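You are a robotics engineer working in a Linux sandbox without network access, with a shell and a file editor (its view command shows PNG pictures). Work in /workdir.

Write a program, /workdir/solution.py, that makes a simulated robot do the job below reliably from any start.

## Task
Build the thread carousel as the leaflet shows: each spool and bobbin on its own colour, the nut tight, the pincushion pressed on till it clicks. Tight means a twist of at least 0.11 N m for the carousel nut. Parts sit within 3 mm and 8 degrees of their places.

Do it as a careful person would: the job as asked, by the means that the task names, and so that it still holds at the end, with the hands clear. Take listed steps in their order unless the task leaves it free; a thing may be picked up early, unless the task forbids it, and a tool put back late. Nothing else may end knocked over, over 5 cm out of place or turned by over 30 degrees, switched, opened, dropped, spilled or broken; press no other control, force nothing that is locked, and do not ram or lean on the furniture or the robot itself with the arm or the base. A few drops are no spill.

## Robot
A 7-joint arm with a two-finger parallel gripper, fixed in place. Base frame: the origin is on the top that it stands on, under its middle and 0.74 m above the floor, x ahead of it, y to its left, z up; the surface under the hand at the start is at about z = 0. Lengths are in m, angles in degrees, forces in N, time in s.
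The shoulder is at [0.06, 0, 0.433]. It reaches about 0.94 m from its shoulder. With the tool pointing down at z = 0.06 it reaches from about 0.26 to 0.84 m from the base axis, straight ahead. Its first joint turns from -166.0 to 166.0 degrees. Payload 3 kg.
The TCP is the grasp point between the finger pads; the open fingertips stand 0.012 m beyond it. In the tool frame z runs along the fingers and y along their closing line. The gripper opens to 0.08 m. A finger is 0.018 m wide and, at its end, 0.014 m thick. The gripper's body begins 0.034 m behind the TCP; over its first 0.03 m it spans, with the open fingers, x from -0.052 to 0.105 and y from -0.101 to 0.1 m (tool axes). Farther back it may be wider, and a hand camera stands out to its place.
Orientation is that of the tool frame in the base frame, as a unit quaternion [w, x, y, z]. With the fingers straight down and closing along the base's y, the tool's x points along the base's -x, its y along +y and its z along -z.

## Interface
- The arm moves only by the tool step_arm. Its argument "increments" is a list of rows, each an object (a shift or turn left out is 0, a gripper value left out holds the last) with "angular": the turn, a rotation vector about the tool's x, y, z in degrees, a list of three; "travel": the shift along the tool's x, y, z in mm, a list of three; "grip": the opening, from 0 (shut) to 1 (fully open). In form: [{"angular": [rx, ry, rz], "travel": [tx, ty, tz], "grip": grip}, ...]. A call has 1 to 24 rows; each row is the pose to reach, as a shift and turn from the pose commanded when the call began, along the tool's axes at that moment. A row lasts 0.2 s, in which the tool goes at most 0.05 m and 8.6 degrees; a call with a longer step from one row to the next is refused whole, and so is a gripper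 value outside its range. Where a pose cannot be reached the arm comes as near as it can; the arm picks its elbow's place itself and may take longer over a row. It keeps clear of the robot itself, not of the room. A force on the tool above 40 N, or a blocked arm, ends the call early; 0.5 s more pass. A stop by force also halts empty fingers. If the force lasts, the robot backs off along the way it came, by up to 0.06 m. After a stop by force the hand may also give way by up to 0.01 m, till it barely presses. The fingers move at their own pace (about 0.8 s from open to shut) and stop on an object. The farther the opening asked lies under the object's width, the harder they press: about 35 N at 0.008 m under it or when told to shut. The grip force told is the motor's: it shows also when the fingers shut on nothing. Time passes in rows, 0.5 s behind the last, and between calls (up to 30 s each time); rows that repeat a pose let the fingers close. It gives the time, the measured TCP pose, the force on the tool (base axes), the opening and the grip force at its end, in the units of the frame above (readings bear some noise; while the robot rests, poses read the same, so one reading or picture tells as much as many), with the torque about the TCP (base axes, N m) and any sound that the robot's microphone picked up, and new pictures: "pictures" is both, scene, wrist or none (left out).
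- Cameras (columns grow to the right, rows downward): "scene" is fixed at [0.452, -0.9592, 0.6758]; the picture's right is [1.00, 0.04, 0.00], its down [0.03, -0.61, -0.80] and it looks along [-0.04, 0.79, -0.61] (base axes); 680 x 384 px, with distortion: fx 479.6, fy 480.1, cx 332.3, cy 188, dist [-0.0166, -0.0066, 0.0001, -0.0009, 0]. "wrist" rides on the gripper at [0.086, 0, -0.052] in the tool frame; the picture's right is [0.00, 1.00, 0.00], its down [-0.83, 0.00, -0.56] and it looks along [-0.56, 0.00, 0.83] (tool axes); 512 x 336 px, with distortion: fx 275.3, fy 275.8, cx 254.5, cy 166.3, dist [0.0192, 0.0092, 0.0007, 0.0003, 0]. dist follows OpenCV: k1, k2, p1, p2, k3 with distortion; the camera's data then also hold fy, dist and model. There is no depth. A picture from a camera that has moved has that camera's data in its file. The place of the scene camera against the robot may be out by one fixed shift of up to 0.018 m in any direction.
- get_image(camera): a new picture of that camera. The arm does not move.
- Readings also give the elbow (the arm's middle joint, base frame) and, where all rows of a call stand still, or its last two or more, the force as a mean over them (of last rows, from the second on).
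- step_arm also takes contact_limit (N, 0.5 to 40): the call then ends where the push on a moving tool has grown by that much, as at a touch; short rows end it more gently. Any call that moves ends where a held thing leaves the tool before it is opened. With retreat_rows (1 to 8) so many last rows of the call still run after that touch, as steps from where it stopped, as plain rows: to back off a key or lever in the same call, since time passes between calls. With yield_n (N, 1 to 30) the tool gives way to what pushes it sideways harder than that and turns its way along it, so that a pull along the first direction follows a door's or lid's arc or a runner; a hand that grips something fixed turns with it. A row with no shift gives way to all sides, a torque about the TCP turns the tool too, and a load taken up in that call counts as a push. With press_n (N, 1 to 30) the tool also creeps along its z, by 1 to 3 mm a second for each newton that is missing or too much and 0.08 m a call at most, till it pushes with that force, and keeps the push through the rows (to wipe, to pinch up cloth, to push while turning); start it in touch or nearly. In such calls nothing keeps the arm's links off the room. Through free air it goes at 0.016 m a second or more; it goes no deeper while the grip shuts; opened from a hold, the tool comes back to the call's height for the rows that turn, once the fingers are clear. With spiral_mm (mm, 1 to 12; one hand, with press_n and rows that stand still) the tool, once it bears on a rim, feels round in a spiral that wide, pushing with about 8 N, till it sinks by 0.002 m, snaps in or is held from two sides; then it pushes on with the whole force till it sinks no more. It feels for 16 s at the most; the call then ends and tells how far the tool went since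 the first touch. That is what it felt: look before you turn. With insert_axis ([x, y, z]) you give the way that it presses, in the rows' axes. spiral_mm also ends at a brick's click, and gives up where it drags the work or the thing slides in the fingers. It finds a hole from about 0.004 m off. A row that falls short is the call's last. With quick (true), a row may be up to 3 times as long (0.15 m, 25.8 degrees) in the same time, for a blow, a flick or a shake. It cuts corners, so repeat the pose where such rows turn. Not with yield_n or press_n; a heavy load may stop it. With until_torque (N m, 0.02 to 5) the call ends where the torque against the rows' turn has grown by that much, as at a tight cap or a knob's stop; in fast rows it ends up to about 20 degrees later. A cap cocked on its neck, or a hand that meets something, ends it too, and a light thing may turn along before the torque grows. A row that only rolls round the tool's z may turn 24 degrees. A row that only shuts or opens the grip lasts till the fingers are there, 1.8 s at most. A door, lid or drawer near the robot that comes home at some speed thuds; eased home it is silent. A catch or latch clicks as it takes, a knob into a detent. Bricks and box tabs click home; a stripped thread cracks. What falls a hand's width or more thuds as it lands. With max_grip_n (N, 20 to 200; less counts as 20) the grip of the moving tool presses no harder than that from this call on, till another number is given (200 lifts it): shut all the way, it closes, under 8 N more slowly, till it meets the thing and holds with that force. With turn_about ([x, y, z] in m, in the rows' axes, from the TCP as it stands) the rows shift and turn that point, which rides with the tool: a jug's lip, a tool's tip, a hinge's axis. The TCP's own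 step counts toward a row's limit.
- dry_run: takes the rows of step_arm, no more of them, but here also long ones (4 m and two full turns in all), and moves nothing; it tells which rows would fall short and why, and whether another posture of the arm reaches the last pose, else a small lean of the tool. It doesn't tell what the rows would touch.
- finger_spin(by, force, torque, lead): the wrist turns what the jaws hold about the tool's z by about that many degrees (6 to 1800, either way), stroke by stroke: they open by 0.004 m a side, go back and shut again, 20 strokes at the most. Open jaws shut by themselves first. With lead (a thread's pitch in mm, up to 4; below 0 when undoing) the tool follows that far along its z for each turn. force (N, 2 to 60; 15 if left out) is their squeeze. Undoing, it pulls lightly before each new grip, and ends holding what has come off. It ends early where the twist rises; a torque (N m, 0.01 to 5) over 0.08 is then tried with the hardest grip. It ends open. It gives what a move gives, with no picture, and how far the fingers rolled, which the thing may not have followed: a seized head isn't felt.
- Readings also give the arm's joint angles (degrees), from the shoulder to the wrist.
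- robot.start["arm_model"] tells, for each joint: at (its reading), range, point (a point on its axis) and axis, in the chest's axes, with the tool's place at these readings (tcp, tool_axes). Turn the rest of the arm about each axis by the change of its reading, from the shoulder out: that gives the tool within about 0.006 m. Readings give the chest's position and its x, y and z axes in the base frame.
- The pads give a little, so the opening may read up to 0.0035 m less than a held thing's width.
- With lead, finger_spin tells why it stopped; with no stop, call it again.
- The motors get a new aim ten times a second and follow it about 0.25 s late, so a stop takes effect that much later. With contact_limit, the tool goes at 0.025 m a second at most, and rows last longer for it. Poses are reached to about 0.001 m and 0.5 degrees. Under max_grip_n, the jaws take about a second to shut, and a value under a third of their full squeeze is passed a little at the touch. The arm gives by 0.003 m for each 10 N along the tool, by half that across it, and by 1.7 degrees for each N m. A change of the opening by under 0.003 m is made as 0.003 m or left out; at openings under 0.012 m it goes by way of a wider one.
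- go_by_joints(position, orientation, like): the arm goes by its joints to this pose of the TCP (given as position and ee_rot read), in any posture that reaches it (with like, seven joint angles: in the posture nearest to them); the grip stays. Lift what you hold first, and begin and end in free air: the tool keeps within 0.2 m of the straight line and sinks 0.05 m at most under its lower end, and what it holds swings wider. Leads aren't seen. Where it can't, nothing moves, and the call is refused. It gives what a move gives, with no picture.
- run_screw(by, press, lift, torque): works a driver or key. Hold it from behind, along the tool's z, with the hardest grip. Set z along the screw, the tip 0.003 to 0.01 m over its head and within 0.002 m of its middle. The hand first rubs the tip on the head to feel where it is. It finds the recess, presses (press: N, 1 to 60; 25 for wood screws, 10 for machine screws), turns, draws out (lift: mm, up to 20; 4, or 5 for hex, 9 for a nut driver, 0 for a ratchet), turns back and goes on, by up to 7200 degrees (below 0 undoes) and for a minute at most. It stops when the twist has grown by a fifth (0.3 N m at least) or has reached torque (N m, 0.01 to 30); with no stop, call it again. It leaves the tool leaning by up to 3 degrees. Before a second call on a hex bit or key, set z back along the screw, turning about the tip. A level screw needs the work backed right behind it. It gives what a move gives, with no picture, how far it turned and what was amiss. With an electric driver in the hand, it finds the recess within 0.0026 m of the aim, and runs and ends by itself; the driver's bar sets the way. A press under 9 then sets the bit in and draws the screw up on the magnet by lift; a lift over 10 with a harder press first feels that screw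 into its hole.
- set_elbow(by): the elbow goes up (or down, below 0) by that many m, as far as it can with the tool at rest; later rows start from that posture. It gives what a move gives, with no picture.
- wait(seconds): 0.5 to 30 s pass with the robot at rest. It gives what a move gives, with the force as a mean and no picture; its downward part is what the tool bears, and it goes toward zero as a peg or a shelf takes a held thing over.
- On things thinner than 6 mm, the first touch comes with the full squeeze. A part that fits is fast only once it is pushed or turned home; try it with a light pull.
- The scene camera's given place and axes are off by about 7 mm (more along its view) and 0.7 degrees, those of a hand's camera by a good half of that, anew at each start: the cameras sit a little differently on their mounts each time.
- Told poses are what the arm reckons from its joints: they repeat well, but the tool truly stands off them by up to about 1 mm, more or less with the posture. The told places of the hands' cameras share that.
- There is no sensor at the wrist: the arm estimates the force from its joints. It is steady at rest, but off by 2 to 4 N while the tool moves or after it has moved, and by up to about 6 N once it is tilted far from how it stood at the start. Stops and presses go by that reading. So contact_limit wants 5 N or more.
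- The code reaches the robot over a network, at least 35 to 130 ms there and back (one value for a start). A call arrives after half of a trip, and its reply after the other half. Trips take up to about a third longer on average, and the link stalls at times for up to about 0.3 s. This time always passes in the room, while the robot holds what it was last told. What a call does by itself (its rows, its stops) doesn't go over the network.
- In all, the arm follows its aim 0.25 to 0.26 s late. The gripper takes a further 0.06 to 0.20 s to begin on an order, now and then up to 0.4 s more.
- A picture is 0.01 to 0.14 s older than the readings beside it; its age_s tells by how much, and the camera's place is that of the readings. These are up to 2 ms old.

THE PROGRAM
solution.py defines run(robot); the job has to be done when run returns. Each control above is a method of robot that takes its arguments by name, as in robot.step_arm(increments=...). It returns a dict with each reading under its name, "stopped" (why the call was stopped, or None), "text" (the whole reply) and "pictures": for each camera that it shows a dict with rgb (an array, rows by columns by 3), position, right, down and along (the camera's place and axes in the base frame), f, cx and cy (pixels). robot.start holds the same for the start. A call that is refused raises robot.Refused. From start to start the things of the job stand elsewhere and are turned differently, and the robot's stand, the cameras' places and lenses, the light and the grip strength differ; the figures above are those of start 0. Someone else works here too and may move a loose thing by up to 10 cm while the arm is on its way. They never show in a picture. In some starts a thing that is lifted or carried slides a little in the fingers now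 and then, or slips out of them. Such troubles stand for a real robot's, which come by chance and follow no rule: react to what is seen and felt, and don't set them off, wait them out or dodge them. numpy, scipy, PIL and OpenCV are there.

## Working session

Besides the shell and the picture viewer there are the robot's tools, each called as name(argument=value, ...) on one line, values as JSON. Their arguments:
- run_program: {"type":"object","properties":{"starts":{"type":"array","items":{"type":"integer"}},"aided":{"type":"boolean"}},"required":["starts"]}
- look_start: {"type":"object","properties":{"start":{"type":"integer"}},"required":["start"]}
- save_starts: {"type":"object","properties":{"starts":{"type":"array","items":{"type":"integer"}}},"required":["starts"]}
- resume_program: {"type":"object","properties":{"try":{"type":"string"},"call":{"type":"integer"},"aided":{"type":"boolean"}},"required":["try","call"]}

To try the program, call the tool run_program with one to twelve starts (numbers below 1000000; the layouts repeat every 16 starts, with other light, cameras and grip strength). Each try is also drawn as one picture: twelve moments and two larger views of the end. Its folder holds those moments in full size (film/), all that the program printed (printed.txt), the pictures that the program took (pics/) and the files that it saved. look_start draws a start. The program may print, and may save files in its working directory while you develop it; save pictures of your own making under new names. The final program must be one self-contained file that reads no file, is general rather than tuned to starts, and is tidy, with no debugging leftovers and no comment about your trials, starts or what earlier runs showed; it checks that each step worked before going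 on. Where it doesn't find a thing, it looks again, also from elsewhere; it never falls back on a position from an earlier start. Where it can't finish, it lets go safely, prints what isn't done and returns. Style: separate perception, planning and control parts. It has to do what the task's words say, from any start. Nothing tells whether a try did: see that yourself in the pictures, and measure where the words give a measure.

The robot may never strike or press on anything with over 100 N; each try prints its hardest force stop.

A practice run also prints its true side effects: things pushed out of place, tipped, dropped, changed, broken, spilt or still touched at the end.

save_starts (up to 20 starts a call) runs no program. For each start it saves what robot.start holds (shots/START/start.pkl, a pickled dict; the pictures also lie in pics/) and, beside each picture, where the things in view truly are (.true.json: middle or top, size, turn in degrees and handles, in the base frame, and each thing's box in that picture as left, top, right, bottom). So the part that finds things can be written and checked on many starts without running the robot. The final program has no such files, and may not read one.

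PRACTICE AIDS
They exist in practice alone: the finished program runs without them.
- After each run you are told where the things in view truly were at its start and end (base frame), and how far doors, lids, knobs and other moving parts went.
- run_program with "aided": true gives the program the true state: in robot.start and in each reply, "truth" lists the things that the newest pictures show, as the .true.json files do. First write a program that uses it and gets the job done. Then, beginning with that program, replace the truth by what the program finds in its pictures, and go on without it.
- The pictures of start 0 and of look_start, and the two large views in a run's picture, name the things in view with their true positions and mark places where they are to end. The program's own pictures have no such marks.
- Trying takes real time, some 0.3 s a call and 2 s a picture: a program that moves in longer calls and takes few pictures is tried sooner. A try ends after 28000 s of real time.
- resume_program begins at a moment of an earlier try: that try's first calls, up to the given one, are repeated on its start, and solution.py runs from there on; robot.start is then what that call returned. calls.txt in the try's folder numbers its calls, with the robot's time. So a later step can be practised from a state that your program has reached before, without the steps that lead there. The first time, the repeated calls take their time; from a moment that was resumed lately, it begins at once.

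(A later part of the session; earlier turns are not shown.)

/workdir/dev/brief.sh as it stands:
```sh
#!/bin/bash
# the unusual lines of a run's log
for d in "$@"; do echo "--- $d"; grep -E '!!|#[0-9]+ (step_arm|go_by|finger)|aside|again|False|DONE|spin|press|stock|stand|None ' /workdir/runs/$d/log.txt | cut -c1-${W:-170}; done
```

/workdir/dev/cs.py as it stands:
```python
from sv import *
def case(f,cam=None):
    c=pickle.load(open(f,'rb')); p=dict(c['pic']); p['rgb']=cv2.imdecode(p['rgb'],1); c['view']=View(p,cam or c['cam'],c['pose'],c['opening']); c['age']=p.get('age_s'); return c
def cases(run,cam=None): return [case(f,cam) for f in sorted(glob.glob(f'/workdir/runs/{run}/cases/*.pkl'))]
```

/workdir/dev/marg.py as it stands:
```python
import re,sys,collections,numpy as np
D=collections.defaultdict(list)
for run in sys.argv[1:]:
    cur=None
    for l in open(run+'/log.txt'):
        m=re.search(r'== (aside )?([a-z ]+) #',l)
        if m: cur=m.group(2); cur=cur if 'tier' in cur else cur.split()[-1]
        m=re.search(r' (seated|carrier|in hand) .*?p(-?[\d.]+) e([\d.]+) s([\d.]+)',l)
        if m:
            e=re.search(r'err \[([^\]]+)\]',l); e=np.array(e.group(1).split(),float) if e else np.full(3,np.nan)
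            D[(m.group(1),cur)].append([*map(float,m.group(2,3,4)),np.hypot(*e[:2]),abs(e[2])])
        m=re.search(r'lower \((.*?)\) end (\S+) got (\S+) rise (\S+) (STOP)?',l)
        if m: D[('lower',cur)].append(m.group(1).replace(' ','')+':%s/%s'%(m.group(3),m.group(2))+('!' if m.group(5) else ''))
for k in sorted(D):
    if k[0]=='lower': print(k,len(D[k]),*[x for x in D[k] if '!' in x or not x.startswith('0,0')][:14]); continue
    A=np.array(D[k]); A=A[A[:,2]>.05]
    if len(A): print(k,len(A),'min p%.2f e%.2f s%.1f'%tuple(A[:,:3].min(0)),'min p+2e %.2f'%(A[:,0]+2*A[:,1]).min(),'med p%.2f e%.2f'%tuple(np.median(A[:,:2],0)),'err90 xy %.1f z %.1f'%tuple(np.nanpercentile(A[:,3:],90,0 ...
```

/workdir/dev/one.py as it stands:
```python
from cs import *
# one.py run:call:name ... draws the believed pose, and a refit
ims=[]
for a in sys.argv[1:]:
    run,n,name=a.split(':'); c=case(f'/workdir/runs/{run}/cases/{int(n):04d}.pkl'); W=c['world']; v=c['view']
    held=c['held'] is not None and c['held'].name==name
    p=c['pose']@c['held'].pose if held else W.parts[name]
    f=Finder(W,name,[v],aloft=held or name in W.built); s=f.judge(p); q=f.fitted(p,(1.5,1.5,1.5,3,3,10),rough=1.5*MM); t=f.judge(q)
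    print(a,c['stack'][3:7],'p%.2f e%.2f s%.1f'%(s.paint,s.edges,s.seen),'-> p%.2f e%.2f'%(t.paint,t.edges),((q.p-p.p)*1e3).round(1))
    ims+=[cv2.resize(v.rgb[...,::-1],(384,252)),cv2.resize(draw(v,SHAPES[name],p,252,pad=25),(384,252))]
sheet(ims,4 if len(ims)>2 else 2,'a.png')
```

run_program(starts=[51,1092,1033,1071,1054,1016], aided=true)

```text
start 51: the program ran to its end; ended at 1203 s after 559 calls; force stops 0; side effects: none; picture: runs/028_start51/film.png
truly, at the start (base frame, m): carousel foot middle [0.469, -0.253, 0.085], turned -45.0 degrees; bearing ring middle [0.433, -0.371, 0.012], turned -96.0 degrees; bearing ring middle [0.231, -0.21, 0.009], turned -126.0 degrees; large tier middle [0.635, -0.327, 0.039], turned -45.0 degrees; cotton spool middle [0.397, -0.318, 0.029], turned 122.0 degrees; cotton spool middle [0.199, -0.146, 0.029], turned 155.0 degrees; cotton spool middle [0.378, -0.186, 0.029], turned -19.0 degrees; cotton spool middle [0.272, -0.06, 0.029], turned 46.0 degrees; cotton spool middle [0.387, 0.012, 0.029], turned 131.0 degrees; cotton spool middle [0.318, 0.018, 0.029], turned 76.0 degrees; small tier middle [0.438, -0.096, 0.026], turned -45.0 degrees; machine bobbin middle [0.795, -0.324, 0.01], turned 163.0 degrees; machine bobbin middle [0.749, -0.449, 0.014], turned -72.0 degrees; machine bobbin middle [0.721, -0.253, 0.01], turned 168.0 degrees; machine bobbin middle [0.758, -0.293, 0.01], turned -45.0 degrees; button dish middle [0.615, -0.173, 0.014], turned 128.0 degrees
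truly, at the end (base frame, m): carousel foot middle [0.469, -0.253, 0.085], turned -46.0 degrees; large tier middle [0.469, -0.253, 0.063], turned 33.0 degrees; cotton spool middle [0.439, -0.207, 0.061], turned -135.0 degrees; cotton spool middle [0.498, -0.299, 0.061], turned 166.0 degrees; cotton spool middle [0.444, -0.302, 0.061], turned -87.0 degrees; cotton spool middle [0.494, -0.204, 0.061], turned 167.0 degrees; cotton spool middle [0.414, -0.256, 0.061], turned 105.0 degrees; cotton spool middle [0.524, -0.25, 0.061], turned 119.0 degrees; small tier middle [0.469, -0.253, 0.12], turned -149.0 degrees; machine bobbin middle [0.5, -0.234, 0.116], turned -51.0 degrees; machine bobbin middle [0.45, -0.223, 0.116], turned -91.0 degrees; machine bobbin middle [0.488, -0.284, 0.116], turned -83.0 degrees; machine bobbin middle [0.439, -0.271, 0.116], turned -15.0 degrees; button dish middle [0.469, -0.253, 0.144], turned 19.0 degrees; carousel nut middle [0.469, -0.253, 0.166], turned -126.0 degrees; round pincushion middle [0.469, -0.253, 0.191], turned -61.0 degrees

start 1092: the program ran to its end; ended at 1251 s after 567 calls; force stops 0; side effects: none; picture: runs/028_start1092/film.png
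truly, at the start (base frame, m): carousel foot middle [0.434, -0.284, 0.085], turned -46.0 degrees; bearing ring middle [0.193, -0.107, 0.012], turned -69.0 degrees; bearing ring middle [0.202, -0.238, 0.01], turned 134.0 degrees; large tier middle [0.598, -0.362, 0.039], turned -46.0 degrees; cotton spool middle [0.405, -0.407, 0.029], turned -22.0 degrees; cotton spool middle [0.364, -0.352, 0.029], turned -23.0 degrees; cotton spool middle [0.149, -0.173, 0.029], turned -103.0 degrees; cotton spool middle [0.265, -0.186, 0.029], turned 34.0 degrees; cotton spool middle [0.357, 0.019, 0.029], turned 133.0 degrees; cotton spool middle [0.418, -0.038, 0.029], turned -136.0 degrees; small tier middle [0.437, -0.135, 0.026], turned -46.0 degrees; machine bobbin middle [0.557, -0.466, 0.014], turned -50.0 degrees; machine bobbin middle [0.353, -0.2, 0.014], turned -152.0 degrees; machine bobbin middle [0.324, -0.377, 0.006], turned -92.0 degrees; machine bobbin middle [0.62, -0.605, 0.006], turned 138.0 degrees; button dish middle [0.284, -0.325, 0.012], turned 152.0 degrees
truly, at the end (base frame, m): carousel foot middle [0.434, -0.284, 0.085], turned -47.0 degrees; large tier middle [0.434, -0.284, 0.063], turned -178.0 degrees; cotton spool middle [0.436, -0.339, 0.061], turned 160.0 degrees; cotton spool middle [0.432, -0.229, 0.061], turned 9.0 degrees; cotton spool middle [0.481, -0.255, 0.061], turned -11.0 degrees; cotton spool middle [0.388, -0.313, 0.061], turned -34.0 degrees; cotton spool middle [0.482, -0.309, 0.061], turned 125.0 degrees; cotton spool middle [0.386, -0.258, 0.061], turned -33.0 degrees; small tier middle [0.434, -0.284, 0.12], turned -159.0 degrees; machine bobbin middle [0.467, -0.271, 0.116], turned 120.0 degrees; machine bobbin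 middle [0.421, -0.251, 0.116], turned 178.0 degrees; machine bobbin middle [0.447, -0.318, 0.116], turned -31.0 degrees; machine bobbin middle [0.401, -0.297, 0.116], turned -119.0 degrees; button dish middle [0.434, -0.284, 0.144], turned 73.0 degrees; carousel nut middle [0.434, -0.284, 0.166], turned 164.0 degrees; round pincushion middle [0.434, -0.284, 0.191], turned 124.0 degrees

start 1033: the program ran to its end; ended at 1226 s after 582 calls; force stops 0; side effects: none; picture: runs/028_start1033/film.png
truly, at the start (base frame, m): carousel foot middle [0.482, 0.11, 0.085], turned 2.0 degrees; bearing ring middle [0.535, -0.017, 0.012], turned -23.0 degrees; bearing ring middle [0.349, 0.1, 0.012], turned 62.0 degrees; large tier middle [0.65, 0.181, 0.039], turned 2.0 degrees; cotton spool middle [0.575, 0.037, 0.029], turned 84.0 degrees; cotton spool middle [0.255, 0.1, 0.029], turned 77.0 degrees; cotton spool middle [0.193, 0.008, 0.029], turned -175.0 degrees; cotton spool middle [0.266, -0.064, 0.014], turned 175.0 degrees; cotton spool middle [0.283, 0.244, 0.029], turned -75.0 degrees; cotton spool middle [0.211, 0.232, 0.029], turned 53.0 degrees; small tier middle [0.374, 0.211, 0.026], turned 2.0 degrees; machine bobbin middle [0.834, 0.24, 0.011], turned 102.0 degrees; machine bobbin middle [0.488, -0.032, 0.006], turned 96.0 degrees; machine bobbin middle [0.724, 0.059, 0.014], turned -154.0 degrees; machine bobbin middle [0.614, -0.032, 0.01], turned -176.0 degrees; button dish middle [0.483, 0.252, 0.014], turned -13.0 degrees
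truly, at the end (base frame, m): carousel foot middle [0.482, 0.109, 0.085], turned 0.0 degrees; large tier middle [0.482, 0.109, 0.063], turned 93.0 degrees; cotton spool middle [0.537, 0.111, 0.061], turned 89.0 degrees; cotton spool middle [0.512, 0.062, 0.061], turned 138.0 degrees; cotton spool middle [0.452, 0.155, 0.061], turned -172.0 degrees; cotton spool middle [0.457, 0.06, 0.061], turned -51.0 degrees; cotton spool middle [0.508, 0.158, 0.061], turned 95.0 degrees; small tier middle [0.482, 0.109, 0.12], turned -120.0 degrees; machine bobbin middle [0.5, 0.14, 0.116], turned -46.0 degrees; machine bobbin middle [0.451, 0.127, 0.116], turned -34.0 degrees; machine bobbin middle [0.513, 0.091, 0.116], turned -74.0 degrees; machine bobbin middle [0.464, 0.078, 0.116], turned 80.0 degrees; button dish middle [0.482, 0.109, 0.144], turned -142.0 degrees; carousel nut middle [0.482, 0.109, 0.166], turned 2.0 degrees; round pincushion middle [0.482, 0.109, 0.191], turned 84.0 degrees; carousel project board middle [0.482, 0.13, 0.013], turned 2.0 degrees

start 1071: the program ran to its end; ended at 1349 s after 628 calls; force stops 0; side effects: none; picture: runs/028_start1071/film.png
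truly, at the start (base frame, m): carousel foot middle [0.452, 0.156, 0.085], turned 88.0 degrees; bearing ring middle [0.309, 0.2, 0.012], turned -99.0 degrees; bearing ring middle [0.553, 0.199, 0.012], turned 126.0 degrees; large tier middle [0.63, 0.318, 0.039], turned 0.0 degrees; cotton spool middle [0.267, 0.086, 0.014], turned -1.0 degrees; cotton spool middle [0.202, 0.104, 0.024], turned 92.0 degrees; cotton spool middle [0.253, 0.182, 0.029], turned 55.0 degrees; cotton spool middle [0.25, 0.248, 0.029], turned -60.0 degrees; cotton spool middle [0.217, 0.409, 0.029], turned 118.0 degrees; cotton spool middle [0.133, 0.353, 0.029], turned -73.0 degrees; small tier middle [0.355, 0.358, 0.026], turned 0.0 degrees; machine bobbin middle [0.516, 0.324, 0.014], turned 48.0 degrees; machine bobbin middle [0.804, 0.283, 0.014], turned -145.0 degrees; machine bobbin middle [0.686, 0.196, 0.014], turned -120.0 degrees; machine bobbin middle [0.743, 0.297, 0.014], turned 31.0 degrees; button dish middle [0.475, 0.373, 0.014], turned 0.0 degrees
truly, at the end (base frame, m): carousel foot middle [0.43, 0.253, 0.085], turned -166.0 degrees; large tier middle [0.43, 0.253, 0.062], turned -79.0 degrees; cotton spool middle [0.483, 0.263, 0.06], turned -69.0 degrees; cotton spool middle [0.376, 0.242, 0.06], turned -1.0 degrees; cotton spool middle [0.466, 0.211, 0.06], turned -117.0 degrees; cotton spool middle [0.448, 0.305, 0.06], turned 170.0 degrees; cotton spool middle [0.411, 0.201, 0.06], turned -169.0 degrees; small tier middle [0.43, 0.253, 0.119], turned 100.0 degrees; machine bobbin middle [0.437, 0.218, 0.115], turned -52.0 degrees; machine bobbin middle [0.465, 0.26, 0.115], turned 21.0 degrees; machine bobbin middle [0.394, 0.246, 0.115], turned -180.0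 degrees; machine bobbin middle [0.423, 0.289, 0.115], turned -148.0 degrees; button dish middle [0.43, 0.253, 0.143], turned 1.0 degrees; carousel nut middle [0.43, 0.253, 0.166], turned -77.0 degrees; round pincushion middle [0.43, 0.253, 0.19], turned 151.0 degrees; carousel project board middle [0.46, 0.273, 0.012], turned 0.0 degrees

start 1054: the program ran to its end; ended at 1226 s after 589 calls; force stops 0; side effects: none; picture: runs/028_start1054/film.png
truly, at the start (base frame, m): carousel foot middle [0.487, 0.262, 0.085], turned 0.0 degrees; bearing ring middle [0.23, 0.147, 0.012], turned -25.0 degrees; bearing ring middle [0.291, 0.238, 0.012], turned -155.0 degrees; large tier middle [0.657, 0.326, 0.039], turned 0.0 degrees; cotton spool middle [0.577, 0.167, 0.029], turned -28.0 degrees; cotton spool middle [0.449, 0.161, 0.029], turned 86.0 degrees; cotton spool middle [0.344, 0.114, 0.021], turned -38.0 degrees; cotton spool middle [0.212, 0.211, 0.029], turned 179.0 degrees; cotton spool middle [0.349, 0.272, 0.029], turned 74.0 degrees; cotton spool middle [0.24, 0.38, 0.029], turned -149.0 degrees; small tier middle [0.382, 0.367, 0.026], turned 0.0 degrees; machine bobbin middle [0.272, 0.118, 0.01], turned 0.0 degrees; machine bobbin middle [0.686, 0.217, 0.014], turned -112.0 degrees; machine bobbin middle [0.764, 0.237, 0.014], turned 144.0 degrees; machine bobbin middle [0.817, 0.192, 0.018], turned 57.0 degrees; button dish middle [0.502, 0.382, 0.014], turned 0.0 degrees
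truly, at the end (base frame, m): carousel foot middle [0.487, 0.262, 0.085], turned 0.0 degrees; large tier middle [0.487, 0.262, 0.063], turned 9.0 degrees; cotton spool middle [0.479, 0.316, 0.061], turned -39.0 degrees; cotton spool middle [0.496, 0.208, 0.061], turned -65.0 degrees; cotton spool middle [0.444, 0.227, 0.061], turned 161.0 degrees; cotton spool middle [0.53, 0.296, 0.061], turned -163.0 degrees; cotton spool middle [0.436, 0.282, 0.061], turned 83.0 degrees; cotton spool middle [0.539, 0.241, 0.061], turned -1.0 degrees; small tier middle [0.487, 0.262, 0.12], turned 28.0 degrees; machine bobbin middle [0.455, 0.245, 0.116], turned -22.0 degrees; machine bobbin middle [0.504, 0.23, 0.116], turned -76.0 degrees; machine bobbin middle [0.47, 0.294, 0.116], turned 141.0 degrees; machine bobbin middle [0.519, 0.279, 0.116], turned -109.0 degrees; button dish middle [0.487, 0.262, 0.144], turned -21.0 degrees; carousel nut middle [0.487, 0.262, 0.166], turned 135.0 degrees; round pincushion middle [0.487, 0.262, 0.191], turned 150.0 degrees

start 1016: the program ran to its end; ended at 1193 s after 586 calls; force stops 0; side effects: none; picture: runs/028_start1016/film.png
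truly, at the start (base frame, m): carousel foot middle [0.525, 0.252, 0.085], turned -1.0 degrees; bearing ring middle [0.243, 0.185, 0.012], turned 5.0 degrees; bearing ring middle [0.515, 0.132, 0.012], turned 136.0 degrees; large tier middle [0.696, 0.315, 0.039], turned -1.0 degrees; cotton spool middle [0.585, 0.082, 0.014], turned -6.0 degrees; cotton spool middle [0.289, 0.099, 0.014], turned 179.0 degrees; cotton spool middle [0.328, 0.235, 0.029], turned -102.0 degrees; cotton spool middle [0.417, 0.226, 0.029], turned -179.0 degrees; cotton spool middle [0.328, 0.35, 0.029], turned 149.0 degrees; cotton spool middle [0.23, 0.312, 0.029], turned -74.0 degrees; small tier middle [0.422, 0.359, 0.026], turned -1.0 degrees; machine bobbin middle [0.824, 0.196, 0.014], turned 179.0 degrees; machine bobbin middle [0.652, 0.204, 0.014], turned -151.0 degrees; machine bobbin middle [0.885, 0.157, 0.006], turned 16.0 degrees; machine bobbin middle [0.702, 0.11, 0.01], turned -157.0 degrees; button dish middle [0.525, 0.401, 0.014], turned -73.0 degrees
truly, at the end (base frame, m): carousel foot middle [0.525, 0.252, 0.085], turned -1.0 degrees; large tier middle [0.525, 0.252, 0.063], turned -87.0 degrees; cotton spool middle [0.579, 0.255, 0.061], turned -57.0 degrees; cotton spool middle [0.469, 0.249, 0.061], turned 107.0 degrees; cotton spool middle [0.495, 0.298, 0.061], turned -139.0 degrees; cotton spool middle [0.555, 0.206, 0.061], turned -5.0 degrees; cotton spool middle [0.55, 0.301, 0.061], turned 122.0 degrees; cotton spool middle [0.5, 0.203, 0.061], turned 69.0 degrees; small tier middle [0.525, 0.252, 0.12], turned -88.0 degrees; machine bobbin middle [0.523, 0.287, 0.116], turned -19.0 degrees; machine bobbin middle [0.489, 0.25, 0.116], turned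 122.0 degrees; machine bobbin middle [0.561, 0.253, 0.116], turned -152.0 degrees; machine bobbin middle [0.526, 0.216, 0.116], turned 89.0 degrees; button dish middle [0.525, 0.252, 0.144], turned -78.0 degrees; carousel nut middle [0.525, 0.252, 0.166], turned 143.0 degrees; round pincushion middle [0.525, 0.252, 0.191], turned -50.0 degrees
```

```bash
cd /workdir; dev/brief.sh 028_start51 028_start1092 028_start1033 028_start1071 028_start1054 028_start1016 | grep -vE 'spin \((180|900|600|30), .*False|finger_spin|press \[|stand|spin \(30' | cut -c1-150; python3 dev/marg.py runs/028_* 2>/dev/null
```

```text
--- 028_start51
  96 stock #29 mount [-2.  -1.  -5.4]
 139    #57 step_arm stopped:  heard: thud F [1.3, -0.1, 0.6] 
 873  spin (600, 1.25, 0.18) True rolled 184.0 [ 468.5 -252.9  170.4] F [-0.1, -0.1, -0.7] #504
 898 == aside pincushion #513
 953    #553 step_arm stopped:  heard: snap F [-5.4, 5.2, 17.9] 
 959  pressed None True [ 468.8 -253.   198.2] F [1.1, 1.0, -2.5] #554
 962 DONE #559 t 1202.9
--- 028_start1092
  75 stock #30 mount [1.3 0.8 3.6]
 120 !! first ring: the hand met something on its way to the first ring
 133 !! first ring: the hand met something on its way to the first ring
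 869  spin (600, 1.25, 0.18) True rolled 184.0 [ 433.  -284.   171.7] F [0.8, 1.0, 0.3] #535
 924    #561 step_arm stopped:  heard: snap F [-6.4, 2.2, 18.5] 
 929  pressed None True [ 434.3 -284.9  199.2] F [-2.5, 0.0, 1.2] #562
 933 DONE #567 t 1250.7
--- 028_start1033
  94 stock #32 mount [-2.   0.1  6.8]
 112 == aside blue bobbin #36
 168    #88 step_arm stopped:  heard: thud F [-2.0, -0.2, 1.4] 
 914  spin (600, 1.25, 0.18) True rolled 282.0 [482.2 109.4 171.9] F [-2.0, -0.4, 1.6] #548
 968    #576 step_arm stopped:  heard: snap F [-6.4, -4.6, 20.3] 
 973  pressed None True [482.2 108.4 199.3] F [-1.8, -1.1, 2.1] #577
 976 DONE #582 t 1225.6
--- 028_start1071
  82 stock #28 mount [-2.  -2.2  1.2]
  90 == aside foot #32
 111 == aside red spool #51
 211    #147 step_arm stopped: stopped in row 5: the held thing left the tool; the commanded pose is now the measured one heard: None F [0.3, 1.8, 0.8
 211 !! red spool: the red spool slipped out of the fingers
 251    #177 step_arm stopped: stopped in row 10: the held thing left the tool; the commanded pose is now the measured one heard: None F [-1.0, -0.5, 
 253 !! red spool: the red spool slipped out of the fingers
 270    #201 go_by_joints stopped: the held thing left the tool; the commanded pose is now the measured one heard: thud F [-0.7, -0.8, 0.1] 
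 271 !! orange spool: the orange spool slipped out of the fingers
 526  find again green bobbin #446
 529  found again green bobbin [685.8 196.5  13.8]
 985  spin (600, 1.25, 0.18) True rolled 169.0 [429.7 253.6 170.1] F [0.2, -0.3, 1.1] #594
1041    #622 step_arm stopped:  heard: snap F [-5.7, -6.0, 22.6] 
1047  pressed None True [430.4 253.4 197.8] F [-2.2, 0.2, 1.6] #623
1051 DONE #628 t 1349.3
--- 028_start1054
  94 stock #28 mount [1.  1.2 3.2]
 143    #59 step_arm stopped:  heard: thud F [3.2, 0.1, 0.6] 
 469 == aside blue bobbin #406
 479 !! blue bobbin: there is no place for the blue bobbin
 545 == aside nut #484
 873  spin (600, 1.25, 0.18) True rolled 171.0 [486.5 261.2 170.4] F [1.7, -0.7, 0.2] #533
 897 == aside pincushion #541
 947    #583 step_arm stopped:  heard: snap F [-2.8, -4.9, 19.9] 
 952  pressed None True [487.2 261.6 198.9] F [0.9, -1.5, 0.9] #584
 955 DONE #589 t 1225.8
--- 028_start1016
  80 stock #29 mount [-0.6  2.1  2.7]
 131    #56 step_arm stopped:  heard: thud F [-1.6, 0.4, 1.4] 
 138  find again red bobbin #68
 141  found again red bobbin [651.2 204.6  13.8]
 415 == aside yellow bobbin #367
 550 == aside nut #502
 878  spin (600, 1.25, 0.18) True rolled 184.0 [524.9 252.  169.9] F [-1.1, -0.6, 0.0] #553
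 931    #580 step_arm stopped:  heard: snap F [-5.1, -6.8, 16.2] 
 936  pressed None True [526.1 251.5 198.8] F [-3.0, 0.3, 1.1] #581
 938 DONE #586 t 1192.6
('carrier', 'bobbin') 74 min p0.64 e0.76 s0.7 min p+2e 2.30 med p0.90 e0.83 err90 xy 0.8 z 0.9
('carrier', 'ring') 19 min p0.62 e0.62 s0.8 min p+2e 1.90 med p0.79 e0.76 err90 xy 0.8 z 0.2
('carrier', 'spool') 115 min p0.28 e0.79 s0.4 min p+2e 1.97 med p0.76 e0.87 err90 xy 0.9 z 1.0
('in hand', 'bobbin') 80 min p-0.21 e0.47 s1.4 min p+2e 0.83 med p0.82 e0.66 err90 xy 1.3 z 0.9
('in hand', 'dish') 18 min p-0.19 e0.71 s1.7 min p+2e 1.30 med p0.10 e0.79 err90 xy 0.9 z 0.9
('in hand', 'foot') 2 min p0.62 e0.79 s1.0 min p+2e 2.20 med p0.74 e0.81 err90 xy 0.4 z 0.6
('in hand', 'large tier') 18 min p0.63 e0.66 s1.9 min p+2e 2.02 med p0.72 e0.86 err90 xy 1.0 z 1.2
('in hand', 'nut') 37 min p0.32 e0.40 s1.5 min p+2e 1.39 med p0.74 e0.58 err90 xy nan z nan
('in hand', 'pincushion') 23 min p0.73 e0.49 s1.4 min p+2e 1.85 med p0.87 e0.56 err90 xy nan z nan
('in hand', 'ring') 38 min p0.37 e0.55 s1.7 min p+2e 1.53 med p0.86 e0.68 err90 xy 0.9 z 0.7
('in hand', 'small tier') 18 min p0.58 e0.80 s1.8 min p+2e 2.22 med p0.80 e0.83 err90 xy 1.0 z 1.1
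('in hand', 'spool') 119 min p-0.54 e0.26 s0.8 min p+2e 0.02 med p0.85 e0.76 err90 xy 1.0 z 1.1
('lower', 'bobbin') 24 0,0:3.3/0.0!
('lower', 'dish') 6 0,0:0.9/0.0!
('lower', 'large tier') 6
('lower', 'nut') 12 0,4:11.8/7.2! 0,0:8.7/0.0! 0,4:12.6/7.2! 0,0:10.6/0.0! 0,4:12.7/7.2! 0,0:8.6/0.0! 0,4:11.5/7.2! 0,0:7.8/0.0! 0,4:12.9/7.2! 0,0:9.0/0.0! 0,4:12.1/7.2! 0,0:8.3/0.0!
('lower', 'pincushion') 6 0,0:1.9/0.0!
('lower', 'ring') 12 0,0:112.5/81.9!
('lower', 'small tier') 6 0,0:0.3/0.0! 0,0:1.3/0.0! 0,0:0.2/0.0!
('lower', 'spool') 37 0,0:1.0/0.0! 0,0:23.7/0.0! 0,0:22.8/0.0! 0,0:0.8/0.0!
('seated', 'bobbin') 24 min p0.83 e0.65 s5.3 min p+2e 2.15 med p0.91 e0.74 err90 xy 0.8 z 1.0
('seated', 'dish') 6 min p0.56 e0.86 s5.8 min p+2e 2.34 med p0.73 e0.89 err90 xy 0.6 z 0.5
('seated', 'large tier') 6 min p0.77 e0.90 s5.0 min p+2e 2.57 med p0.79 e0.93 err90 xy 0.9 z 0.5
('seated', 'ring') 12 min p0.65 e0.68 s4.3 min p+2e 2.11 med p0.78 e0.73 err90 xy 1.1 z 0.6
('seated', 'small tier') 6 min p0.89 e0.81 s5.2 min p+2e 2.53 med p0.92 e0.85 err90 xy 0.9 z 0.6
('seated', 'spool') 36 min p0.32 e0.76 s3.0 min p+2e 1.98 med p0.56 e0.82 err90 xy 0.8 z 1.2
```

View /workdir/runs/028_start1071/film.png

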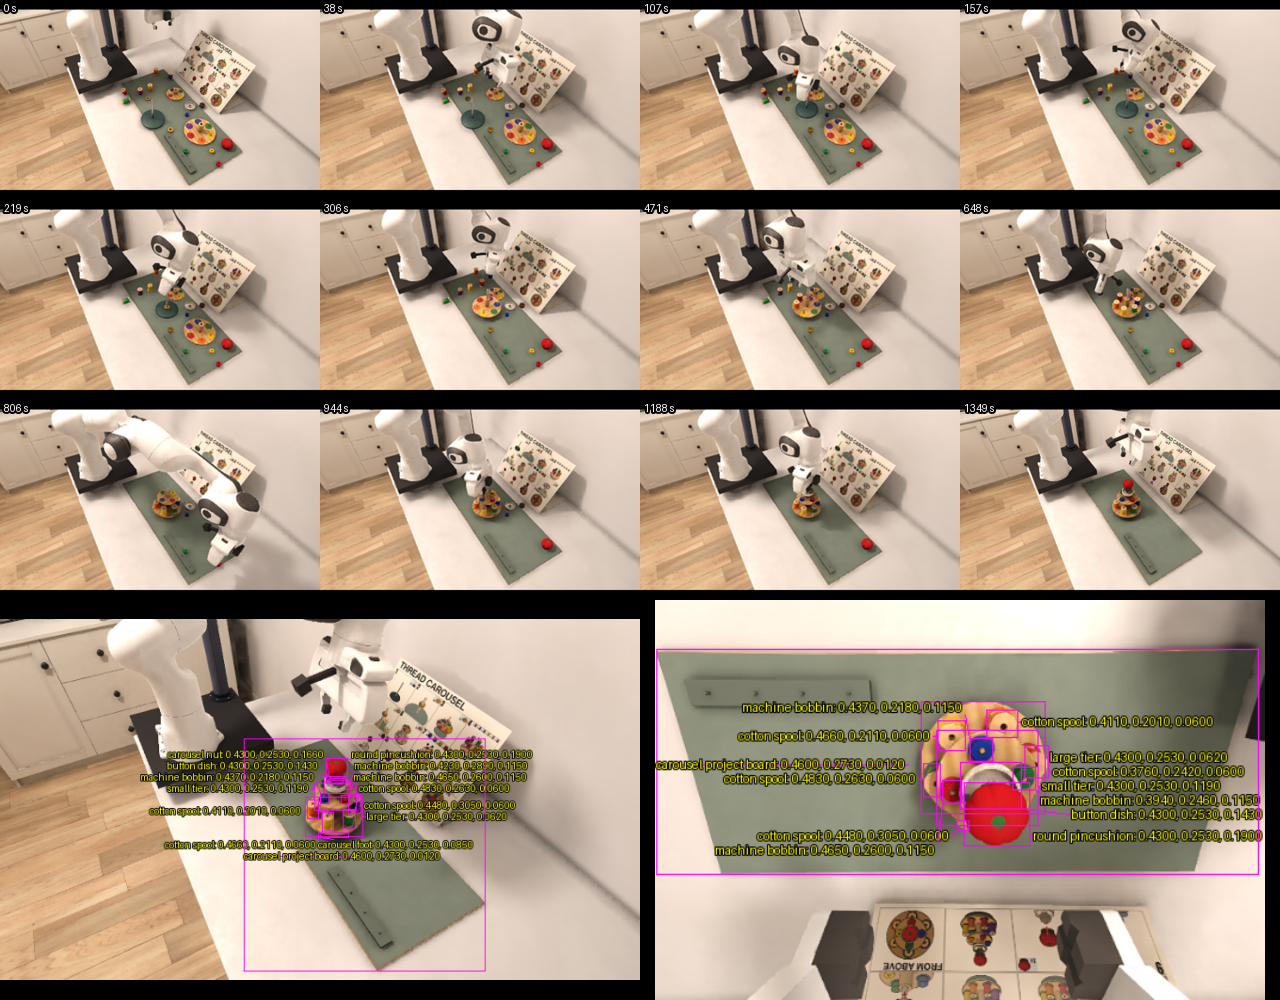

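```bash
cd /workdir/runs; sed -n '/== first ring/,/== large/p' 028_start1092/log.txt | cut -c1-170; echo; awk '$1>=195 && $1<=300' 028_start1071/log.txt | cut -c1-175; echo; awk '$1>=465 && $1<=505' 028_start1054/log.txt | cut -c1-170
```

```text
  99 == first ring #34
 105  inspect first ring [ 201.9 -238.3   10.4] tilt 24 err [-0.1 -0.3  0.4]
 115  pick psi 5  c0.5(y-128 p28 r0 o43)
 118  confirm [-0.5 -0.  -0.1] [-0.5 -0.3  0.3] #42
 120 !! first ring: the hand met something on its way to the first ring
 120 == first ring #44
 123  inspect first ring [ 201.6 -238.4   10.2] tilt 23 err [-0.4 -0.4  0.2]
 128  pick psi -5  c0.5(y53 p-28 r0 o43)
 130  confirm [-0.1  0.2 -0.1] [-0.6 -0.2  0.1] #52
 133 !! first ring: the hand met something on its way to the first ring
 133 == first ring #54
 137  inspect first ring [ 201.7 -238.2   10.1] tilt 24 err [-0.3 -0.2  0.1]
 139  pick psi 31  c0.9(y-137 p55 r0 o43)
 141  confirm [-0.4 -0.2 -0.3] [-0.7 -0.4 -0.2] #62
 144  in hand [-6.9 -0.2  9.5] told [ 0.  -0.1  0.4] d [-0.4 -0.2  0.1] psi 31.7 y -0.0 p0.84 e0.69 s2.6 o29.0 err [-1.  -0.3 -0.5] #64
 145  thread c0.9(y-36 p32 r-0 o37) #66
 149  in hand [-6.9 -0.2  9.5] told [ 0.  -0.3 -0.1] d [0. 0. 0.] psi 31.7 y -0.0 p0.56 e0.74 s2.6 o29.0 err [-0.7 -0.4 -0.8] #71
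 149  carrier True p0.83 e0.79 s1.1 yaw 0.1 err [-0.7 -0.   0. ]
 150  in hand [-6.9 -0.2  9.5] told [-0.2 -0.6 -0.5] d [0. 0. 0.] psi 31.7 y -0.0 p0.51 e0.72 s2.6 o29.0 err [ 0.4 -1.5  0.2] #73
 150  carrier True p0.79 e0.77 s1.1 yaw 0.1 err [-0.5 -0.2  0. ]
 157  lower (0, 0) end 92.0 got 92.2 rise 138.0  #75
 157  let go at [ 433.5 -284.   120. ] F [1.1, -4.0, 1.9] #75
 163  carrier True p0.71 e0.75 s1.8 yaw 1.3 err [-0.8  0.1  0.2]
 163  seated True p0.80 e0.74 s4.3 off [ 0.6 -0.1  0.5] err [-0.2 -0.9  0.7] #83
 163 == large tier #83

 199  lower (0, 0) end 48.0 got 48.3 rise 130.0  #130
 199  let go at [429.4 253.4 111.3] F [-0.4, -2.2, -0.5] #130
 203  carrier True p0.00 e0.69 s0.0 yaw 110.6 err [-0.5  0.6 -0.2]
 203  seated True p0.77 e0.90 s5.0 off [-0.6 -0.1 -0.7] err [0.2 0.2 0.1] #136
 203 == red spool #136
 206  inspect red spool [248.1 330.8  29. ] tilt 0 err [0.1 0.8 1. ]
 207  pick psi -0  c0.0(y-25 p0 r0 o42)
 208  confirm [ 0.1 -0.   0. ] [0.2 0.8 1. ] #144
 210  in hand [0.4 0.1 5.3] told [-0.3  0.1  0.5] d [ 0.1  0.1 -0.2] psi -0.5 y 0.1 p0.89 e0.81 s1.3 o28.3 err [0.2 0.  0.2] #146
 211    #147 step_arm stopped: stopped in row 5: the held thing left the tool; the commanded pose is now the measured one heard: None F [0.3, 1.8, 0.8] 
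 211 !! red spool: the red spool slipped out of the fingers
 211 == red spool #148
 214  inspect red spool [248.  330.2  29. ] tilt 0 err [0.  0.2 1. ]
 215  pick psi -0  c0.0(y-27 p0 r0 o42)
 218  confirm [ 0.   0.2 -0.1] [0.1 0.4 0.9] #156
 220  in hand [0.1 0.2 6.2] told [ 0.1  0.1 -0.3] d [ 0.2  0.2 -0.1] psi -0.5 y -0.0 p0.89 e0.83 s1.4 o28.3 err [0.  0.8 0. ] #158
 222  thread c0.0(y165 p-1 r-0 o36) #160
 229  in hand [0.1 0.3 6.8] told [ 0.2 -0.1 -0.2] d [0.  0.1 0.7] psi -0.6 y -0.1 p-0.54 e0.30 s1.4 o26.9 err [ 0.2  0.3 24.4] #165
 229  carrier True p0.60 e0.81 s1.8 yaw -168.1 err [ 0.7 -0.1  1.1]
 232  in hand [0.1 0.3 6.8] told [ 0.  -0.2 -0.6] d [0. 0. 0.] psi -0.6 y -0.1 p-0.54 e0.28 s1.4 o26.9 err [-0.2 -0.3 24.5] #167
 232  carrier True p0.61 e0.80 s1.7 yaw -167.7 err [ 0.5 -0.3  1.1]
 236  lower (0, 0) end 0.0 got 23.7 rise 26.0 STOP #168
 238  in hand [0.1 0.3 6.8] told [-0.3  0.4 -0. ] d [0. 0. 0.] psi -0.6 y -0.1 p-0.50 e0.26 s1.4 o26.9 err [ 0.3 -0.3 23.5] #170
 238  carrier True p0.58 e0.79 s1.7 yaw -167.3 err [0.6 0.1 0.8]
 241  in hand [-0.   0.2 17. ] told [-0.4  0.3 -0.6] d [-0.2 -0.1 10.2] psi -4.6 y 0.3 p-0.20 e0.39 s1.8 o26.9 err [-0.2  0.3 14.2] #172
 241  carrier True p0.66 e0.83 s1.6 yaw -167.6 err [-0.  -0.2  0.9]
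 246  in hand [ 1.5  0.  29.8] told [-0.8  0.   0. ] d [ 1.5 -0.1 12.8] psi -2.0 y 0.3 p0.79 e0.80 s1.9 o26.9 err [ 0.7 -0.8  1.4] #174
 246  carrier True p0.69 e0.87 s1.6 yaw -168.3 err [ 0.4 -0.2  1. ]
 250  in hand [ 1.5  0.  29.8] told [-0.3 -0.3  0. ] d [0. 0. 0.] psi -2.0 y 0.3 p0.88 e0.71 s1.9 o26.9 err [ 0.9 -0.2  1.1] #176
 250  carrier True p0.76 e0.88 s1.6 yaw -167.9 err [0.6 0.1 0.9]
 251    #177 step_arm stopped: stopped in row 10: the held thing left the tool; the commanded pose is now the measured one heard: None F [-1.0, -0.5, 0.5] 
 251  lower (0, 0) end 0.0 got 22.8 rise 26.0 STOP #177
 253 !! red spool: the red spool slipped out of the fingers
 253 == red spool #180
 258  carrier True p0.81 e0.91 s4.2 yaw -167.7 err [0.4 0.4 0.8]
 258  seated True p0.67 e0.84 s3.0 off [-0.2 -0.5 -0. ] err [-0.5  0.3  0.7] #188
 258 == orange spool #188
 261  inspect orange spool [132.7 353.2  28.9] tilt 0 err [-0.3  0.2  0.9]
 262  pick psi -0  c0.0(y-15 p0 r0 o42)
 264  confirm [ 0.   0.2 -0. ] [-0.2  0.4  0.9] #196
 267  in hand [0.1 0.2 6. ] told [ 0.1  0.  -0.1] d [ 0.2  0.2 -0.1] psi -0.3 y -0.0 p0.90 e0.82 s1.4 o28.3 err [-0.4  0.7  1. ] #198
 269  thread c0.1(y-83 p-0 r-0 o36) #200
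 270    #201 go_by_joints stopped: the held thing left the tool; the commanded pose is now the measured one heard: thud F [-0.7, -0.8, 0.1] 
 271 !! orange spool: the orange spool slipped out of the fingers
 271 == orange spool #202
 277  inspect orange spool [162.6 384.3  22.5] tilt 90 err [-0.4  0.3  0.5]
 278  pick psi 80  c2.0(y43 p-10 r0 o42)
 280  confirm [-0.2 -0.  -0.1] [-0.6  0.2  0.3] #214
 282  in hand [-0.4  0.3  5.3] told [0.2 0.2 0.1] d [-0.   0.3  0.2] psi 80.3 y 0.1 p0.36 e0.78 s1.2 o27.6 err [ 0.1 -0.4  0.2] #216
 283  thread c0.4(y-72 p80 r0 o36) #218
 292  in hand [-0.4  0.3  5.3] told [ 0.   0.1 -0. ] d [0. 0. 0.] psi 80.3 y 0.1 p0.56 e0.81 s1.2 o27.6 err [ 0.7 -0.   0.7] #225
 292  carrier True p0.68 e0.90 s1.0 yaw -167.7 err [ 0.8 -0.3  0.8]
 293  in hand [-0.4  0.3  5.3] told [0.1 0.1 0.2] d [0. 0. 0.] psi 80.3 y 0.1 p0.59 e0.81 s1.2 o27.6 err [ 0.  -0.5 -0.2] #227
 293  carrier True p0.74 e0.88 s1.1 yaw -167.7 err [ 0.7 -0.5  0.7]
 297  lower (0, 0) end 0.0 got -0.1 rise 26.0  #228
 297  let go at [412.8 200.3  60.5] F [-0.5, -2.3, -0.8] #228

 465  inspect blue bobbin [271.7 117.8  10.2] tilt 90 err [-0.3 -0.2  0.2]
 469 == aside blue bobbin #406
 469  pick psi -45  c1.6(y92 p45 r0 o34)
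 473  confirm [-0.1 -0.1 -0. ] [-0.4 -0.2  0.2] #411
 475  in hand [-3.  0. 10.] told [ 0.2 -0.5  0.1] d [ 0.   0.  -0.1] psi -44.7 y -0.0 p0.57 e0.47 s1.9 o19.3 err [ 0.1 -0.1  0.4] #413
 479 !! blue bobbin: there is no place for the blue bobbin
 486  in hand [-3.  0. 10.] told [-0.3  0.1  0.1] d [0. 0. 0.] psi -44.7 y -0.0 p0.15 e0.52 s1.9 o19.3 err [0.1 0.  0.3] #422
 487  let go at [279.9 344.   16.8] F [2.0, -1.8, 2.6] #423
 489 == blue bobbin #425
 492  inspect blue bobbin [281.7 345.   13.8] tilt 0 err [-0.3 -0.  -0.2]
 495  pick psi -0  c0.3(y-168 p0 r0 o34)
 497  confirm [-0.1 -0.1  0. ] [-0.4 -0.1 -0.1] #433
 499  in hand [-0.2  0.2 10.4] told [0.1 0.1 0.1] d [-0.2  0.2 -0.7] psi -0.1 y 0.0 p0.87 e0.61 s2.4 o19.6 err [-0.5 -0.4  0.5] #435
 501  thread c0.9(y25 p-0 r0 o28) #437
 505  in hand [-0.2  0.2 10.4] told [-0.4  0.5 -0.1] d [0. 0. 0.] psi -0.1 y 0.0 p0.91 e0.70 s2.4 o19.6 err [ 0.  -0.1  0.1] #442
 505  carrier True p0.85 e0.84 s0.9 yaw -62.0 err [-0.6  0.5  0.4]
```

```bash
cd /workdir/runs; grep -B7 -A3 'got 112.5' 028_*/log.txt | cut -c1-190; grep -B1 -A2 'got 3.3' 028_*/log.txt | cut -c1-170; cd ../dev; python3 one.py "028_start1071:165:red spool" "028_start1071:174:red spool"
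```

```text
028_start1054/log.txt- 123  thread c1.0(y35 p36 r-0 o37) #45
028_start1054/log.txt- 127  in hand [-8.   0.2 11.2] told [-0.1  0.1  0.1] d [-0.4  0.1  0.5] psi 36.1 y -0.0 p0.37 e0.58 s2.6 o28.3 err [ 0.  -0.1 -0.7] #51
028_start1054/log.txt- 127  carrier True p0.79 e0.77 s1.0 yaw -0.8 err [-0.6  0.   0. ]
028_start1054/log.txt- 129  in hand [-13.5   0.1  14. ] told [-0.3 -0.3 -0.1] d [-5.5 -0.1  2.8] psi 40.5 y 0.2 p0.66 e0.70 s2.6 o28.6 err [ 2.3  1.5 -5.5] #53
028_start1054/log.txt- 129  carrier True p0.77 e0.77 s1.0 yaw -0.8 err [-0.6  0.1  0. ]
028_start1054/log.txt- 131  in hand [-13.5   0.1  14. ] told [ 0.3 -0.  -0.2] d [0. 0. 0.] psi 40.5 y 0.2 p0.75 e0.66 s2.6 o28.6 err [ 2.   2.1 -6.5] #55
028_start1054/log.txt- 131  carrier True p0.74 e0.82 s0.8 yaw -0.8 err [-0.4  0.2  0. ]
028_start1054/log.txt: 141  lower (0, 0) end 81.9 got 112.5 rise 138.0 STOP #58
028_start1054/log.txt- 141  let go at [488.2 263.1 140.2] F [7.3, 2.0, 0.9] #58
028_start1054/log.txt- 143    #59 step_arm stopped:  heard: thud F [3.2, 0.1, 0.6] 
028_start1054/log.txt- 147  carrier True p0.72 e0.73 s1.8 yaw -1.3 err [-0.7 -0.2  0. ]
028_start1033/log.txt- 466  carrier True p0.71 e0.88 s0.9 yaw 151.1 err [ 0.5 -0.1  0.5]
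028_start1033/log.txt: 473  lower (0, 0) end 0.0 got 3.3 rise 10.0 STOP #399
028_start1033/log.txt- 473  let go at [451.1 127.1 119.8] F [-1.7, 0.2, 1.5] #399
028_start1033/log.txt- 478  carrier True p0.92 e0.82 s4.9 yaw 150.8 err [-0.  -0.1  0.5]
028_start1071:165:red spool ['feel_hold', 'aim', 'thread', 'g'] p-0.54 e0.27 s1.3 -> p-0.54 e0.29 [ 0.1  0.1 -0.6]
028_start1071:174:red spool ['feel_hold', 'aim', 'thread', 'g'] p-0.22 e0.41 s1.8 -> p-0.12 e0.40 [ 0.   0.1 -0.2]
```

View /workdir/v/a.png

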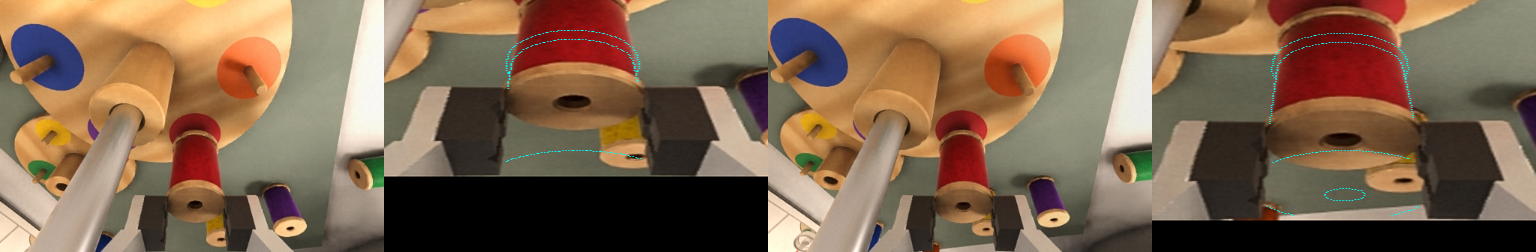

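```bash
cd /workdir/dev; python3 one.py "028_start1054:51:first ring" "028_start1054:53:first ring" "028_start1054:55:first ring" "028_start1054:43:first ring" 2>&1 | tail -4; ls ../runs/028_start1054/cases | sed -n 15,24p | tr '\n' ' '
```

```text
028_start1054:51:first ring ['feel_hold', 'aim', 'thread', 'g'] p0.39 e0.46 s2.6 -> p0.52 e0.67 [ 0.6  0.6 -2. ]
028_start1054:53:first ring ['feel_hold', 'aim', 'thread', 'g'] p0.49 e0.53 s2.6 -> p0.67 e0.62 [ 0.9  0.6 -1.9]
028_start1054:55:first ring ['feel_hold', 'aim', 'thread', 'g'] p0.75 e0.66 s2.6 -> p0.77 e0.70 [-0.2 -0.2  0.7]
028_start1054:43:first ring ['g', 'build', 'g', 'persist'] p0.81 e0.44 s2.6 -> p0.86 e0.65 [ 0.4  0.2 -0.3]
0030.pkl 0032.pkl 0034.pkl 0036.pkl 0041.pkl 0043.pkl 0051.pkl 0053.pkl 0055.pkl 0062.pkl 
```

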